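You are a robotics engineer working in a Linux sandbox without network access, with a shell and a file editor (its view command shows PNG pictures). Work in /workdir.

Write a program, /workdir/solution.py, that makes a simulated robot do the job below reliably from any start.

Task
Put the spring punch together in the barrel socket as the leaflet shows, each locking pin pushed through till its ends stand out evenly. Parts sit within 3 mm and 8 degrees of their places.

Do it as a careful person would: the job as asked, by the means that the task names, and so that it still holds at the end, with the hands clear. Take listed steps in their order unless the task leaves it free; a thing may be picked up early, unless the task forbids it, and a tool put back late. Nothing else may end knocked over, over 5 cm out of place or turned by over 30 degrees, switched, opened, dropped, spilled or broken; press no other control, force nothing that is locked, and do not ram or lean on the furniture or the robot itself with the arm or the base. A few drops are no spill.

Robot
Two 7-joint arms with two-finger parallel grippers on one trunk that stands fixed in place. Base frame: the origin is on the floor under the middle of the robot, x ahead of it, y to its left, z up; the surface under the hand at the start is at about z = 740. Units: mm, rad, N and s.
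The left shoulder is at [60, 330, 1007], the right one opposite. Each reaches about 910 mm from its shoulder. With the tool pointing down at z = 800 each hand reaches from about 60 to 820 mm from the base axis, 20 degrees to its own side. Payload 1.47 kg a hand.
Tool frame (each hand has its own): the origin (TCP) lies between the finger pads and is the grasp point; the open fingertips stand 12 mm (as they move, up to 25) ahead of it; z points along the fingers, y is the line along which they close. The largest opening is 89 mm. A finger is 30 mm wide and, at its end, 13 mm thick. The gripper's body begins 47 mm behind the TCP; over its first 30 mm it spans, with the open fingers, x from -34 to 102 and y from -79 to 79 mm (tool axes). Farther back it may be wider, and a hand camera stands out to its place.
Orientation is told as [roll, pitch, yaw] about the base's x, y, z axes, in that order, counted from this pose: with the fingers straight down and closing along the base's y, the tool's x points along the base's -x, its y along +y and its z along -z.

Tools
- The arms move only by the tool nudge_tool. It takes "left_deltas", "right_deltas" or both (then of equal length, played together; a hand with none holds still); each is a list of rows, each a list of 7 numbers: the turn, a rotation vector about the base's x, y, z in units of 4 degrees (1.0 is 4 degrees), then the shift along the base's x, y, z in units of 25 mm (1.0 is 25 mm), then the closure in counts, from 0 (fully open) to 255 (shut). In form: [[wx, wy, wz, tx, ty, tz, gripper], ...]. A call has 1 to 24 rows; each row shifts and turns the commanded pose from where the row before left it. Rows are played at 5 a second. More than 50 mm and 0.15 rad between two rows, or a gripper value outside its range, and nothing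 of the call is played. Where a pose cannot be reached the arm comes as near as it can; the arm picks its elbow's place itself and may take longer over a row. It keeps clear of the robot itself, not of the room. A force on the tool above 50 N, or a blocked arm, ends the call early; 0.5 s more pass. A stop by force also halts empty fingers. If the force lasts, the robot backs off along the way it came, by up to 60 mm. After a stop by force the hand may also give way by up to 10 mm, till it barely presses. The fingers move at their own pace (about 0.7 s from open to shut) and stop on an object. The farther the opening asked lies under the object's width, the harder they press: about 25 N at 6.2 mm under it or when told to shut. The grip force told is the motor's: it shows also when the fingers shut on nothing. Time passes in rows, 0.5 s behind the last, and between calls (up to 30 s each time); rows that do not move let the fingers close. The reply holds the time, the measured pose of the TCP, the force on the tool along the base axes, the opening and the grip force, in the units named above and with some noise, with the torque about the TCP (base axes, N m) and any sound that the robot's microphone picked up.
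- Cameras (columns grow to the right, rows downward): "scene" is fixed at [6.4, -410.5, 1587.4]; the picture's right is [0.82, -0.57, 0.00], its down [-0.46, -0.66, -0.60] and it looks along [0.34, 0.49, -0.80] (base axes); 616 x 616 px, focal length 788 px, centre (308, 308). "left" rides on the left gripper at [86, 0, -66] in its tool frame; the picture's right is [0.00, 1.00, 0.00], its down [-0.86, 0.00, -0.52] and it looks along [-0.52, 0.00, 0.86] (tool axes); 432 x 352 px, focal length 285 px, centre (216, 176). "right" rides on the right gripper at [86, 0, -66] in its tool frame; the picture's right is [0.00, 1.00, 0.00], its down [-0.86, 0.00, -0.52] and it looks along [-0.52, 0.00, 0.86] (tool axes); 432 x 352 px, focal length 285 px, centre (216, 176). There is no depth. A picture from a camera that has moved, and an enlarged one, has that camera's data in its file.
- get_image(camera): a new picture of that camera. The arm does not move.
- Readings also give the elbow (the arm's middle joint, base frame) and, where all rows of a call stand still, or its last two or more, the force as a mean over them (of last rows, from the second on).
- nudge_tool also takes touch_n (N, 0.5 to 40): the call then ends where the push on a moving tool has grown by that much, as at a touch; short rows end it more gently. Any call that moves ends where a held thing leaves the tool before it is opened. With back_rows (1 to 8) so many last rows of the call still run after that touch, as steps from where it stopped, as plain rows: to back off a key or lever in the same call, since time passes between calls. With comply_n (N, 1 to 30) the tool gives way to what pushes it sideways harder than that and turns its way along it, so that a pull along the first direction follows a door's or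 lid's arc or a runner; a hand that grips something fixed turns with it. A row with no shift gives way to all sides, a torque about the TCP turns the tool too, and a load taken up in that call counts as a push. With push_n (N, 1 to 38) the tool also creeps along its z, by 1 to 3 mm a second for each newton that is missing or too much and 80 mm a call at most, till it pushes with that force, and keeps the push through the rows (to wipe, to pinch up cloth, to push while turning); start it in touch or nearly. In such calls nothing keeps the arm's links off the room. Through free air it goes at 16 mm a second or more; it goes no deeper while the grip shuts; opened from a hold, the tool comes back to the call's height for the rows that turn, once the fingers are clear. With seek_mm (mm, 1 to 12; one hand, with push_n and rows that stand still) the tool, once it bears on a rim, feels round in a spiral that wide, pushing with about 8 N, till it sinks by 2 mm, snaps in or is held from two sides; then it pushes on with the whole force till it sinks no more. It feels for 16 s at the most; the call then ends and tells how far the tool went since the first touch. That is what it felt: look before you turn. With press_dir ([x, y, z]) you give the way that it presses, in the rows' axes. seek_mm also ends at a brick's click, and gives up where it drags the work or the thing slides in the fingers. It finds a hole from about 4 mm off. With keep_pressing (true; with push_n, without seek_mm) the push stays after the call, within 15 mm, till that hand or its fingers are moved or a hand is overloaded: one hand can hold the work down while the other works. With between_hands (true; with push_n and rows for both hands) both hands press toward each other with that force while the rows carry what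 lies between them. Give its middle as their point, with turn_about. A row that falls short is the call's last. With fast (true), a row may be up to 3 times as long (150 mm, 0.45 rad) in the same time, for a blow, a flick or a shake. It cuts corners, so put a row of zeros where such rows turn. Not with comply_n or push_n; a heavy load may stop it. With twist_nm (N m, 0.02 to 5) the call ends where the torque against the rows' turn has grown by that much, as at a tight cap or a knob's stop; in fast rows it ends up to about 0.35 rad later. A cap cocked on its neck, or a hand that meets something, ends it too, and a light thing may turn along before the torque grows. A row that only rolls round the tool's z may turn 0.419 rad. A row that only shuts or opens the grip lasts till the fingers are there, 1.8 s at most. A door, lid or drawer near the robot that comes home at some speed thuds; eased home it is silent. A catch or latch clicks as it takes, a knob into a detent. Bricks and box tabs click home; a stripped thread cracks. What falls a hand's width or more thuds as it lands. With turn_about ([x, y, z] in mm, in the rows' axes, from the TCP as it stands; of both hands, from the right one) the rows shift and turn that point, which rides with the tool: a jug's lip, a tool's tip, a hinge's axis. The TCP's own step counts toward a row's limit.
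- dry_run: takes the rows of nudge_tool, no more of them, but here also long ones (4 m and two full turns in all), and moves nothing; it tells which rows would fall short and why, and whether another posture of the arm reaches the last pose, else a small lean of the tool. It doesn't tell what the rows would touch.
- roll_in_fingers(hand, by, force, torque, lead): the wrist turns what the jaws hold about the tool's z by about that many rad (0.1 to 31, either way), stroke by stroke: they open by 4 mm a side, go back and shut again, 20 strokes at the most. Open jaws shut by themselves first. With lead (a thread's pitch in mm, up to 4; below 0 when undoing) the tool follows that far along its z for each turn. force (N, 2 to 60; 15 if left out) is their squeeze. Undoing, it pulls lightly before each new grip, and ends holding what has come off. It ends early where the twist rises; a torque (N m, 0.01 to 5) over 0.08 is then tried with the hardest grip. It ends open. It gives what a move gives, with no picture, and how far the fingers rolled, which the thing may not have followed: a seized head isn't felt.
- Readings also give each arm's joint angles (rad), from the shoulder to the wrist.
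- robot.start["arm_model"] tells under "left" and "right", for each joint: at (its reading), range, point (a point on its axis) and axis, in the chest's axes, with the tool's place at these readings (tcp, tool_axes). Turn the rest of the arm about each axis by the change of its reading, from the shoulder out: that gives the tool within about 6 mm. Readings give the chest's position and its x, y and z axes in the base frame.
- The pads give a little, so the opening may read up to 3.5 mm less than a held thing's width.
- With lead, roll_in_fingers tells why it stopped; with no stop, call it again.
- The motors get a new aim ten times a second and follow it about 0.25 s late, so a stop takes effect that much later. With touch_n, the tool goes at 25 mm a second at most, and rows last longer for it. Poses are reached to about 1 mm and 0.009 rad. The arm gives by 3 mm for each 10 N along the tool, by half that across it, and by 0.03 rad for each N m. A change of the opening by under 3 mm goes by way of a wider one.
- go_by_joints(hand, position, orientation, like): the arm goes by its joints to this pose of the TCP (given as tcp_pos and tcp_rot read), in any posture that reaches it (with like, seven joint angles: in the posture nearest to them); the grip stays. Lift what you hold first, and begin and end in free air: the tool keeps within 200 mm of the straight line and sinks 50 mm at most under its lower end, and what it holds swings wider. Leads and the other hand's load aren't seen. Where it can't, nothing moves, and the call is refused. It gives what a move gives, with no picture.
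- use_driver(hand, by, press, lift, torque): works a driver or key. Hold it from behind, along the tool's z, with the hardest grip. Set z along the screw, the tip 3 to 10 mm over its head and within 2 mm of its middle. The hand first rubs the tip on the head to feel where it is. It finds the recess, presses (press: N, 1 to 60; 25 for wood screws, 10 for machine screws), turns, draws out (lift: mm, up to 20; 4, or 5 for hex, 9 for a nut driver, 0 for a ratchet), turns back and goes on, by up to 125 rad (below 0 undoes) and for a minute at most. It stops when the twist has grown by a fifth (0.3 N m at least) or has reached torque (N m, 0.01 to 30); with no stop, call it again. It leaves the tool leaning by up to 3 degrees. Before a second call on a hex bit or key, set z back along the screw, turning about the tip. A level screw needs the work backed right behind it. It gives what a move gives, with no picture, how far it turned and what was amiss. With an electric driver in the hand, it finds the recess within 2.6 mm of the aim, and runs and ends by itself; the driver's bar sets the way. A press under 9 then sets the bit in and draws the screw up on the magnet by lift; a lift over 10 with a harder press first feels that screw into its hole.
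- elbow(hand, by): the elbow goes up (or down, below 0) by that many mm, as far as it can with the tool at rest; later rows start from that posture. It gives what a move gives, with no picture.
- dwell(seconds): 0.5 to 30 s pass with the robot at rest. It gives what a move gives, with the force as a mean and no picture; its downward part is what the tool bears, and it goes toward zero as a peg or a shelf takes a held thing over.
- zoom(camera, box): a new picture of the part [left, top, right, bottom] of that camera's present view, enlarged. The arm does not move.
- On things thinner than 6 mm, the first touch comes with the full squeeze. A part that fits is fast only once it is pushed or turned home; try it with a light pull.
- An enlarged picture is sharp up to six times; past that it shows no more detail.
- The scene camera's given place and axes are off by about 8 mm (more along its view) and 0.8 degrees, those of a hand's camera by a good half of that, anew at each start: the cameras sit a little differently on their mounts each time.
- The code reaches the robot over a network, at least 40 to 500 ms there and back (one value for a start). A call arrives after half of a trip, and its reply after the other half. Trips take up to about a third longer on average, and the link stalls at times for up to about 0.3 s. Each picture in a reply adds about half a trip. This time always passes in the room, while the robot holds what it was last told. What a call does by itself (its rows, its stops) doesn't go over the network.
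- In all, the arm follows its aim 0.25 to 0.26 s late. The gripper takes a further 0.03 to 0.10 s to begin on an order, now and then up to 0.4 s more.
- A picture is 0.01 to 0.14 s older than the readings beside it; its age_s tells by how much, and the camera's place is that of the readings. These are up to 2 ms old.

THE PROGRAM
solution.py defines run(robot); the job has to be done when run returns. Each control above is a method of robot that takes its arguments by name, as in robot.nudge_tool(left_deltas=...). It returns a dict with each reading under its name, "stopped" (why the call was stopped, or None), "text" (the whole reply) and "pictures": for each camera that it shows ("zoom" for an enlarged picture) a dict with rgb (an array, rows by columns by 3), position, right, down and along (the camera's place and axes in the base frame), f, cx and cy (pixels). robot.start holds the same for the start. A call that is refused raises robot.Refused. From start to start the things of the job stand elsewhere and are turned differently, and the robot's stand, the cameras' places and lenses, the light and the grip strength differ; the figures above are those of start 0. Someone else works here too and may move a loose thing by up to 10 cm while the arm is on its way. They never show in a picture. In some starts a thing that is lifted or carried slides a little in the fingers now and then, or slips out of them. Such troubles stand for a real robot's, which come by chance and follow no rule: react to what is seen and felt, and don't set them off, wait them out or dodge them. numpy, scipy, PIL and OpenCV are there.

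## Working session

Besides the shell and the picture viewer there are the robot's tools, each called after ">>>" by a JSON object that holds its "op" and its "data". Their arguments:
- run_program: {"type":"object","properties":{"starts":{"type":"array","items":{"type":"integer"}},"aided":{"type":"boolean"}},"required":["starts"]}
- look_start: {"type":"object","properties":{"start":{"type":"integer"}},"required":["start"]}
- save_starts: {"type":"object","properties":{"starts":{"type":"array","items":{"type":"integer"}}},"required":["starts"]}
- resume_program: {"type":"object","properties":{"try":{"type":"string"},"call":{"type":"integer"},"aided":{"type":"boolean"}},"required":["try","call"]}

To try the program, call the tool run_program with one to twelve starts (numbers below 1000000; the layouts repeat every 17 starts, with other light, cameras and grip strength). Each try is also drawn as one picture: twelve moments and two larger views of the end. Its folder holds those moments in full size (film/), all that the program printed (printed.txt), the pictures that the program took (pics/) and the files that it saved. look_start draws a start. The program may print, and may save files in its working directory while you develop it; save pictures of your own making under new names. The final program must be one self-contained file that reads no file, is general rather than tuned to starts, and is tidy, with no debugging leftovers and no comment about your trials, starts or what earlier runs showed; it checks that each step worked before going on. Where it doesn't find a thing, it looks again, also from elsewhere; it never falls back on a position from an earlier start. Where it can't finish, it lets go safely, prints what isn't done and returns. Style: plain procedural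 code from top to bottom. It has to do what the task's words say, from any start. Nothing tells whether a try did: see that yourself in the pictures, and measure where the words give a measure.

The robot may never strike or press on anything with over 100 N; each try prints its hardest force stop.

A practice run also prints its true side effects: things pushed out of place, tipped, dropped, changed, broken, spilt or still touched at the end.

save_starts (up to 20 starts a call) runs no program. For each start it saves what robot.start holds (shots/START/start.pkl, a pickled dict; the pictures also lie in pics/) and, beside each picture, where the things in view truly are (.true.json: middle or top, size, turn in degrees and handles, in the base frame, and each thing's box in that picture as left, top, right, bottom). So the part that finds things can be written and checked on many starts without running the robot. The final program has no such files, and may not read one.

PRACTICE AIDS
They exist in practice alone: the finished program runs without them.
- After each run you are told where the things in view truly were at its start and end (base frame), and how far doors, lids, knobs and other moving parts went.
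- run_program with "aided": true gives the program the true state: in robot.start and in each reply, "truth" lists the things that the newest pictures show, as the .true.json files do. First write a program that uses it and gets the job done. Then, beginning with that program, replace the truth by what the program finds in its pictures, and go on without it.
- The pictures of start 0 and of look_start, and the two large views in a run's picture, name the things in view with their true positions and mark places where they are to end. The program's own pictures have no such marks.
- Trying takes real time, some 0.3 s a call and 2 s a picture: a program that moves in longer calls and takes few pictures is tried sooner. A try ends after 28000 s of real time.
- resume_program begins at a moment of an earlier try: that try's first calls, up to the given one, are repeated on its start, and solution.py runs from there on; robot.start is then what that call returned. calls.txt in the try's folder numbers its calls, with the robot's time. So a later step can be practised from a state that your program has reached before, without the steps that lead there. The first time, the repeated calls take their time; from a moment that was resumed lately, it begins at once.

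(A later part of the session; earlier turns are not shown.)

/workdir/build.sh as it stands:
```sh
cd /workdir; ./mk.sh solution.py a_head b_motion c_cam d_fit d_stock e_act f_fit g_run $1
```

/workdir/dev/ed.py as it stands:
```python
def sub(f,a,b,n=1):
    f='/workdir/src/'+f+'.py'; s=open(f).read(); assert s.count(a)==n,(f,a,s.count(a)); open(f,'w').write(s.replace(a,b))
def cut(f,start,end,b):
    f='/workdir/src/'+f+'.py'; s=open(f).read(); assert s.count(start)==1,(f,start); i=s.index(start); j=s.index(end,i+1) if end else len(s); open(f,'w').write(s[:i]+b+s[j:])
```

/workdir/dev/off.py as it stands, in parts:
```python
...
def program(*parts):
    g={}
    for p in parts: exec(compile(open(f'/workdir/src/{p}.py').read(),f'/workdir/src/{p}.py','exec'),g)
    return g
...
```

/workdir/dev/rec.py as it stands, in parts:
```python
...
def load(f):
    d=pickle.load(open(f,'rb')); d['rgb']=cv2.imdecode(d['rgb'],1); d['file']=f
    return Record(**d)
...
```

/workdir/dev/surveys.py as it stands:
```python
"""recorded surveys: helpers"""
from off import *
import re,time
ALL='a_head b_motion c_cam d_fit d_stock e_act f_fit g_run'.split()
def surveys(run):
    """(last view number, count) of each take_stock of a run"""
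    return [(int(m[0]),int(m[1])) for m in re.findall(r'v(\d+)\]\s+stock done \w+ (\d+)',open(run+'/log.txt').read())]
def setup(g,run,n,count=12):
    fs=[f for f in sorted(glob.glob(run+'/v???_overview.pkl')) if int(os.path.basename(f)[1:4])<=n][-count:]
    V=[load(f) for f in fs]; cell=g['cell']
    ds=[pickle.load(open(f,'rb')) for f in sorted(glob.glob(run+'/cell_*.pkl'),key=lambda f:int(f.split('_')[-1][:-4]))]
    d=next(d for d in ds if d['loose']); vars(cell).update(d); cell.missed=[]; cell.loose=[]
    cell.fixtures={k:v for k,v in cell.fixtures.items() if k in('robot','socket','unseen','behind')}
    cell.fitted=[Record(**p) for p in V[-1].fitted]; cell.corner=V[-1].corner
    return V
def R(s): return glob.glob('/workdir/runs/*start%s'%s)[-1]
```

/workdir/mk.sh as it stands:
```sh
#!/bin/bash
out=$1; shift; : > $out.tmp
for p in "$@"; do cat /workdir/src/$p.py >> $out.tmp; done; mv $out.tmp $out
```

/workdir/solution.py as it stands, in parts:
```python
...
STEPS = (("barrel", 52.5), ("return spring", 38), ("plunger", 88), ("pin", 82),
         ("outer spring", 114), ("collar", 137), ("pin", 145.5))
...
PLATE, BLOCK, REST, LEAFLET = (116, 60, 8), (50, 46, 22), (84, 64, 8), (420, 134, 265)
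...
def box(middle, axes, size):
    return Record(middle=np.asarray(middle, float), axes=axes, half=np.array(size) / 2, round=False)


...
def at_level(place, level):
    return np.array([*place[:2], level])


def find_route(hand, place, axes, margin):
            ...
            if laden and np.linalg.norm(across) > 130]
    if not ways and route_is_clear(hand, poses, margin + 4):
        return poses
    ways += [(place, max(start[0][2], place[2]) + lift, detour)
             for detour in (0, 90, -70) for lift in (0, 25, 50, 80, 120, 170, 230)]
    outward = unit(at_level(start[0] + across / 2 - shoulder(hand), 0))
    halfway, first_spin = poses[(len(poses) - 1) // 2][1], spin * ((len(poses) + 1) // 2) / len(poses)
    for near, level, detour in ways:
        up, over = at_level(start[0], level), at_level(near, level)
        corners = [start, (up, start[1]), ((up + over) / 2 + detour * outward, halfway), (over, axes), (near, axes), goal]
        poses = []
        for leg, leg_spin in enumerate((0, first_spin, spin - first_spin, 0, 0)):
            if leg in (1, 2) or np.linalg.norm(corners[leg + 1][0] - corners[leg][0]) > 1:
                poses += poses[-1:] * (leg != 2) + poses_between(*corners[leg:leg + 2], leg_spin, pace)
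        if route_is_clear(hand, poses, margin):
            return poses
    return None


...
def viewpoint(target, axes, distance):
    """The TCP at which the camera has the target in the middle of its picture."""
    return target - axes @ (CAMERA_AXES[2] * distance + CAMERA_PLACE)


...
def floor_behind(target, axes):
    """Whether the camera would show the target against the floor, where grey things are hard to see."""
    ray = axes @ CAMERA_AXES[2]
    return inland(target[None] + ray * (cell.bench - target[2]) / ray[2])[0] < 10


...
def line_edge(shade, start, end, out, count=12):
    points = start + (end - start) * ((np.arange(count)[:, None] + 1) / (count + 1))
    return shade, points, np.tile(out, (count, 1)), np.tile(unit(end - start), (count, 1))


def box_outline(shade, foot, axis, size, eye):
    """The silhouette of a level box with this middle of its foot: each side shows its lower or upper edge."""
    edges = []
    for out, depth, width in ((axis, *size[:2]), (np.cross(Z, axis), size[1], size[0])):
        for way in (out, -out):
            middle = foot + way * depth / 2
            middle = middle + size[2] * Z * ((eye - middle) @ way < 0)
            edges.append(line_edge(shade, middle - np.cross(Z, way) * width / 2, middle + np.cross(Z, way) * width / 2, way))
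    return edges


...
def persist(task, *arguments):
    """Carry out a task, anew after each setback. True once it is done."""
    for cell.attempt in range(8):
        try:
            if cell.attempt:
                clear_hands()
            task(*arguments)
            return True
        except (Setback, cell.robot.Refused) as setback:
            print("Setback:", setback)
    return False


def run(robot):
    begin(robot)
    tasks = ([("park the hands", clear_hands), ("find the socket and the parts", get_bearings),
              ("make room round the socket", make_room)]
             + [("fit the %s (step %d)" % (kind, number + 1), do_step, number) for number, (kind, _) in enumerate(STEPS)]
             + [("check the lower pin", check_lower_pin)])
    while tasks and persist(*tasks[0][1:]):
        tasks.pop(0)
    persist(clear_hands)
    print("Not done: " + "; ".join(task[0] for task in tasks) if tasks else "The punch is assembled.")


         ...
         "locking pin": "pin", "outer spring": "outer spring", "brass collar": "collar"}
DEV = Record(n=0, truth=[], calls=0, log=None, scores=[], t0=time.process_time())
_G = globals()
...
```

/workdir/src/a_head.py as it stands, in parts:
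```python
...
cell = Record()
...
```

>>> {"op": "resume_program", "data": {"try": "025_start196", "call": 288, "aided": true}}

```text
start 196: the program crashed; ended at 461 s after 7 calls; force stops 0; side effects: none; picture: runs/031_start196/film.png
truly, at the start (base frame, mm): drilled barrel middle [267.0, 147.0, 782.0], turned 180.0 degrees; return spring middle [342.0, 40.0, 768.0], turned -91.0 degrees; pointed plunger middle [341.0, -18.0, 816.0], turned -91.0 degrees; locking pin middle [411.0, -304.0, 743.0], turned 141.0 degrees; outer spring middle [450.0, 36.0, 759.0], turned 124.0 degrees; brass collar middle [255.0, -8.0, 744.0], turned 26.0 degrees; locking pin middle [222.0, -155.0, 743.0], turned 140.0 degrees; plunger stand middle [342.0, 42.0, 765.0], turned -91.0 degrees; pin rest middle [327.0, -260.0, 752.0], turned -90.0 degrees; leaflet middle [615.0, -23.0, 873.0], turned -91.0 degrees
truly, at the end (base frame, mm): drilled barrel middle [317.0, -110.0, 792.0], turned 89.0 degrees; return spring middle [341.0, -3.0, 814.0], turned -101.0 degrees; pointed plunger middle [341.0, -18.0, 816.0], turned -91.0 degrees; locking pin middle [411.0, -304.0, 743.0], turned 141.0 degrees; outer spring middle [450.0, 36.0, 759.0], turned 124.0 degrees; brass collar middle [255.0, -8.0, 744.0], turned 26.0 degrees; locking pin middle [222.0, -155.0, 743.0], turned 140.0 degrees; plunger stand middle [342.0, 42.0, 765.0], turned -91.0 degrees; pin rest middle [327.0, -260.0, 752.0], turned -90.0 degrees; leaflet middle [615.0, -23.0, 873.0], turned -91.0 degrees
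Setback: resumed
Traceback (most recent call last):
  File "solution.py", line 2091, in run
    print(persist(step, number)); persist(clear_hands)
          ~~~~~~~^^^^^^^^^^^^^^
  File "solution.py", line 2050, in persist
    return _persist(wrapped, *arguments)
  File "solution.py", line 1897, in persist
    task(*arguments)
    ~~~~^^^^^^^^^^^^
  File "solution.py", line 2045, in wrapped
    return task(*a)
  File "solution.py", line 2090, in step
    do_step(number)
    ~~~~~~~^^^^^^^^
  File "solution.py", line 1870, in do_step
    if not is_in_place(part):
           ~~~~~~~~~~~^^^^^^
  File "solution.py", line 1970, in outer
    f(r, *a, **k)
    ~^^^^^^^^^^^^
  File "solution.py", line 2028, in _
    def _(r, part): log("  in place", r, versus(part), DEV.seen, DEV.scores[-1:], "off axis", part.middle - on_axis(level_of(part)))
                                                       ^^^^^^^^
AttributeError: 'types.SimpleNamespace' object has no attribute 'seen'
```

```bash
cd /workdir; for r in runs/02[789]_* runs/03[01]_*; do echo "#### $r"; grep -v "stock" $r/log.txt | cut -c1-190; done
```

```text
#### runs/027_start187
[0 t259 v0] == step barrel  cpu 0
[0 t259 v0] SETBACK resumed | step
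[3 t267 v0] == step barrel again cpu 0
[13 t284 v3]   in place False barrel at [317.  -10.  792.5] err [-128.   -83.    10.5] tilt 0/0 0.0 [0.0] off axis [0. 0. 0.]
[66 t396 v18]    examine barrel at [444.6  72.3 782.5] err [-0.4 -0.7  0.5] tilt 0/0 bore err 0.8 0.89
[76 t416 v19]    last look left barrel at [443.8  72.1 782.5] err [-1.2 -0.9  0.5] tilt 0/0 bore err 0.8 0.93
[89 t434 v20]    sag -1.0 barrel at [442.6  71.4 782.5] err [-0.4 -0.6 -0.5] tilt 0/0 bore err -0.2
[92 t438 v21]    sag -1.0 barrel at [441.7  73.2 800.7] err [-0.3 -0.8 -0.3] tilt 0/0 bore err -0.1
[92 t438 v21]    picked left barrel [-1.   0.  33.4] [  0.4   0.  -57.3] yaw 120 w 24.3
[98 t448 v22]    sag -1.0 barrel at [317.2 -10.  837.2] err [ 0.2  0.  -0.8] tilt 0/0 bore err 0.1
[109 t465 v22]     touch short by [ 0.8 -0.5 -4.3] [0.5, 0.6, -2.5] [316.3  -9.5 794.8]
[109 t465 v22]    lower_in True [317.  -10.  812.5] [316.3  -9.5 794.8]
[121 t485 v25]   in place True barrel at [316.4 -10.  792.5] err [-0.6  0.   0.5] tilt 0/0 bore err 0.3 0.84 [0.0] off axis [-0.3  0.   0. ]
[124 t491 v26]    bore light -0.44
[124 t491 v26] == clear_hands  cpu 21
#### runs/028_start188
[0 t279 v0] == step barrel  cpu 0
[0 t279 v0] SETBACK resumed | step
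[3 t285 v0] == step barrel again cpu 0
[13 t299 v3]   in place False barrel at [ 317.1 -110.3  792.5] err [ -52.9 -193.3   10.5] tilt 0/0 0.0 [0.0] off axis [0. 0. 0.]
[66 t385 v18]    examine barrel at [370.2  84.2 782.5] err [0.2 1.2 0.5] tilt 0/0 bore err -0.2 0.92
[75 t397 v19]    last look right barrel at [369.6  82.6 782.5] err [-0.4 -0.4  0.5] tilt 0/0 bore err -0.2 0.8
[93 t416 v20]    sag -1.0 barrel at [369.6  82.7 782.5] err [-0.4  0.7 -0.5] tilt 0/1 bore err -0.2
[96 t419 v21]    sag -1.0 barrel at [371.2  82.2 802.4] err [1.2 0.2 0.4] tilt 0/1 bore err -0.2
[96 t419 v21]    picked right barrel [-2.7  0.  30.7] [ 17.    0.  -54.7] yaw -45 w 24.6
[100 t425 v22]    sag 0.0 barrel at [ 317.7 -109.3  837.2] err [-0.3 -0.3  0.2] tilt 0/1 bore err -4.8
[115 t443 v22]     touch short by [ 0.1 -0.3 -2.3] [-1.9, -1.1, -0.2] [ 317.2 -109.9  792.9]
[115 t443 v22]    lower_in True [ 317.1 -110.3  812.5] [ 317.2 -109.9  792.9]
[127 t458 v25]   in place True barrel at [ 316.5 -110.1  792.5] err [-0.5 -0.1  0.5] tilt 0/0 bore err -0.5 0.92 [0.0] off axis [-0.3  0.1  0. ]
[130 t462 v26]    bore light -0.49
[130 t462 v26] == clear_hands  cpu 18
#### runs/029_start189
[0 t779 v0] == step plunger  cpu 0
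[0 t779 v0] SETBACK resumed | step
[3 t786 v0] == step plunger again cpu 0
[14 t804 v3]   in place False plunger at [317.  -10.2 828. ] err [-57.   48.8  79. ] tilt 0/90 0.0 [0.0] off axis [0. 0. 0.]
[65 t912 v18]    examine plunger at [371.3 -59.6 749. ] err [-2.7 -0.6  0. ] tilt 90/90 yaw err -179.7 0.34
[65 t912 v18]    examine plunger at [371.3 -59.6 749. ] err [-2.7 -0.6  0. ] tilt 90/90 yaw err -179.7 0.34
[74 t928 v19]    last look right plunger at [372.  -59.1 749. ] err [-2.  -0.1  0. ] tilt 90/90 yaw err -178.7 0.44
[81 t940 v19]     touch short by [ 0.   0.9 -0.6] [0.4, 0.3, 0.7] None
[83 t944 v19]    picked right plunger [22.1  0.  16.7] [-57.3   0.   -0.2] yaw -71 w 18.0
[93 t962 v19]     touch short by [-0.7 -0.  -6.2] [-0.2, 0.3, -0.2] [457.8 -10.1 749.2]
[95 t966 v19]    set down plunger [457.8 -10.1 749. ]
[105 t981 v22]    examine plunger at [455.5 -10.  753.3] err [-1.5  1.   4.3] tilt 89/90 yaw err 179.3 0.37
[114 t996 v23]    last look right plunger at [455.5  -9.1 753.3] err [-1.5  1.9  4.3] tilt 89/90 yaw err -179.6 0.53
[125 t1013 v23]    picked right plunger [ 8.7  0.  32.4] [-46.8   0.  -33. ] yaw -90 w 18.6
[145 t1048 v23]    lower_in True [317.  -10.2 861. ] [315.5 -10.3 825.9]
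[157 t1070 v26]   in place False plunger at [317.  -10.2 828. ] err [ 28.  -58.2  79. ] tilt 0/90 0.0 [0.0] off axis [0. 0. 0.]
[157 t1070 v26] SETBACK the plunger is not in its place | confirm < do_step < step
[160 t1077 v26] == step plunger again cpu 35
[170 t1096 v29]   in place False plunger at [317.  -10.2 828. ] err [ 28.  -58.2  79. ] tilt 0/90 0.01 [0.01] off axis [0. 0. 0.]
[254 t1252 v53] SETBACK the plunger is not to be seen | take < fit_upright < do_step < step
[257 t1289 v53] == step plunger again cpu 148
[267 t1306 v56]   in place False plunger at [317.  -10.2 828. ] err [ 28.  -58.2  79. ] tilt 0/90 0.0 [0.0] off axis [0. 0. 0.]
[318 t1415 v71]    examine plunger at [291.   37.7 749.7] err [  2.  -10.3   0.7] tilt 89/90 yaw err -179.6 0.28
[318 t1415 v71]    examine plunger at [291.   37.7 749.7] err [  2.  -10.3   0.7] tilt 89/90 yaw err -179.6 0.28
[327 t1432 v72]    last look right plunger at [288.   39.1 749.7] err [-1.  -8.9  0.7] tilt 89/90 yaw err -178.6 0.34
[334 t1443 v72]     touch short by [-0.3 -0.4  0.4] [-0.7, 1.0, 0.5] None
[336 t1446 v72]    picked right plunger [-49.4   0.   15.5] [57.3  0.  -0.4] yaw -66 w 18.2
[340 t1456 v72]     touch short by [ 0.4  0.1 -8.2] [-0.4, 0.1, -1.0] [456.3 -10.6 751.3]
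[342 t1459 v72]    set down plunger [456.3 -10.6 749. ]
[352 t1476 v75]    examine plunger at [456.5 -10.9 749. ] err [ 4.5 -6.9  0. ] tilt 90/90 yaw err 179.3 0.32
[361 t1494 v76]    last look right plunger at [458.9  -9.  749. ] err [ 6.9 -5.   0. ] tilt 90/90 yaw err 179.9 0.32
[370 t1508 v76]    picked right plunger [ 9.9  0.  31.6] [-47.5   0.  -32. ] yaw 135 w 18.4
[389 t1541 v76]    lower_in True [317.  -10.2 861. ] [318.1 -10.2 827.2]
[401 t1562 v79]   in place False plunger at [317.  -10.2 828. ] err [-41.    7.8  79. ] tilt 0/90 0.0 [0.0] off axis [0. 0. 0.]
[401 t1562 v79] SETBACK the plunger is not in its place | confirm < do_step < step
[404 t1570 v79] == step plunger again cpu 188
[414 t1587 v82]   in place False plunger at [317.  -10.2 828. ] err [-41.    7.8  79. ] tilt 0/90 0.0 [0.0] off axis [0. 0. 0.]
[498 t1742 v106] SETBACK the plunger is not to be seen | take < fit_upright < do_step < step
[501 t1779 v106] == step plunger again cpu 297
[511 t1796 v109]   in place False plunger at [317.  -10.2 828. ] err [-41.    7.8  79. ] tilt 0/90 0.01 [0.01] off axis [0. 0. 0.]
[595 t1948 v133] SETBACK the plunger is not to be seen | take < fit_upright < do_step < step
[598 t1984 v133] == step plunger again cpu 370
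[608 t2001 v136]   in place False plunger at [317.  -10.2 828. ] err [-41.    7.8  79. ] tilt 0/90 0.0 [0.0] off axis [0. 0. 0.]
[692 t2148 v160]    examine FAILED plunger at [ 184.9 -335.1  755.6] err [-173.1 -317.1    6.6] tilt 90/90 yaw err 94.0 [0.53] 0.32
[692 t2148 v160] SETBACK neither camera gets a view | look_round < close_views < examine < take < fit_upright < do_step < step
[695 t2184 v160] == step plunger again cpu 447
[705 t2202 v163]   in place False plunger at [317.  -10.2 828. ] err [-41.    7.8  79. ] tilt 0/90 0.01 [0.01] off axis [0. 0. 0.]
[756 t2311 v178]    examine FAILED plunger at [412.7 -94.5 816.3] err [ 54.7 -76.5  67.3] tilt 0/90 [0.0] 0.32
[756 t2311 v178] SETBACK the plunger is not where it seemed to be | examine < take < fit_upright < do_step < step
[756 t2311 v178] == clear_hands  cpu 491
#### runs/030_start191
[0 t772 v0] == step plunger  cpu 0
[0 t772 v0] SETBACK resumed | step
[3 t778 v0] == step plunger again cpu 0
[14 t792 v3]   in place False plunger at [317.  -10.2 828. ] err [  27.  -100.2   12. ] tilt 0/0 0.0 [0.0] off axis [0. 0. 0.]
[66 t880 v18]    examine plunger at [289.4  90.3 816. ] err [-0.6  0.3  0. ] tilt 0/0 bore err 0.5 0.65
[76 t894 v19]    last look left plunger at [288.7  90.4 816. ] err [-1.3  0.4  0. ] tilt 0/0 bore err 0.5 0.84
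[89 t906 v20]    sag -2.0 plunger at [287.8  90.4 816. ] err [-1.2  0.4  0. ] tilt 0/0 bore err 0.5
[92 t910 v21]    sag -1.0 plunger at [286.8  92.7 873.1] err [-0.2  0.7  0.1] tilt 0/0 bore err 0.6
[92 t910 v21]    picked left plunger [-1.1  0.  59.4] [  0.    0.  -57.3] yaw 90 w 18.3
[98 t916 v22]    sag -1.0 plunger at [317.   -9.6 930.3] err [-0.   0.4  0.3] tilt 0/1 bore err 0.7
[113 t935 v22]     touch short by [-0.5  1.2 -2.5] [-0.5, 1.1, -0.2] [317.8 -11.4 828.5]
[113 t935 v22]    lower_in True [317.  -10.2 861. ] [317.8 -11.4 828.5]
[125 t951 v25]   in place True plunger at [317.  -10.4 828. ] err [0.  0.6 0. ] tilt 0/0 bore err 0.2 0.35 [0.01] off axis [ 0.1 -0.2  0. ]
[125 t951 v25] == clear_hands  cpu 28
#### runs/031_start196
[0 t447 v0] == step return spring  cpu 0
[0 t447 v0] SETBACK resumed | step
[3 t454 v0] == step return spring again cpu 0
[7 t460 v1]    bore light -0.48
[7 t460 v1] ERROR Traceback (most recent call last):
  File "solution.py", line 2045, in wrapped
    return task(*a)
  File "solution.py", line 2090, in step
    do_step(number)
    ~~~~~~~^^^^^^^^
  File "solution.py", line 1870, in do_step
    if not is_in_place(part):
           ~~~~~~~~~~~^^^^^^
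  File "solution.py", line 1970, in outer
    f(r, *a, **k)
    ~^^^^^^^^^^^^
  File "solution.py", line 2028, in _
    def _(r, part): log("  in place", r, versus(part), DEV.seen, DEV.scores[-1:], "off axis", part.middle - on_axis(level_of(part)))
                                                       ^^^^^^^^
AttributeError: 'types.SimpleNamespace' object has no attribute 'seen'
 'types.SimpleNamespace' object has no attribute 'seen' | _ < do_step < step
```

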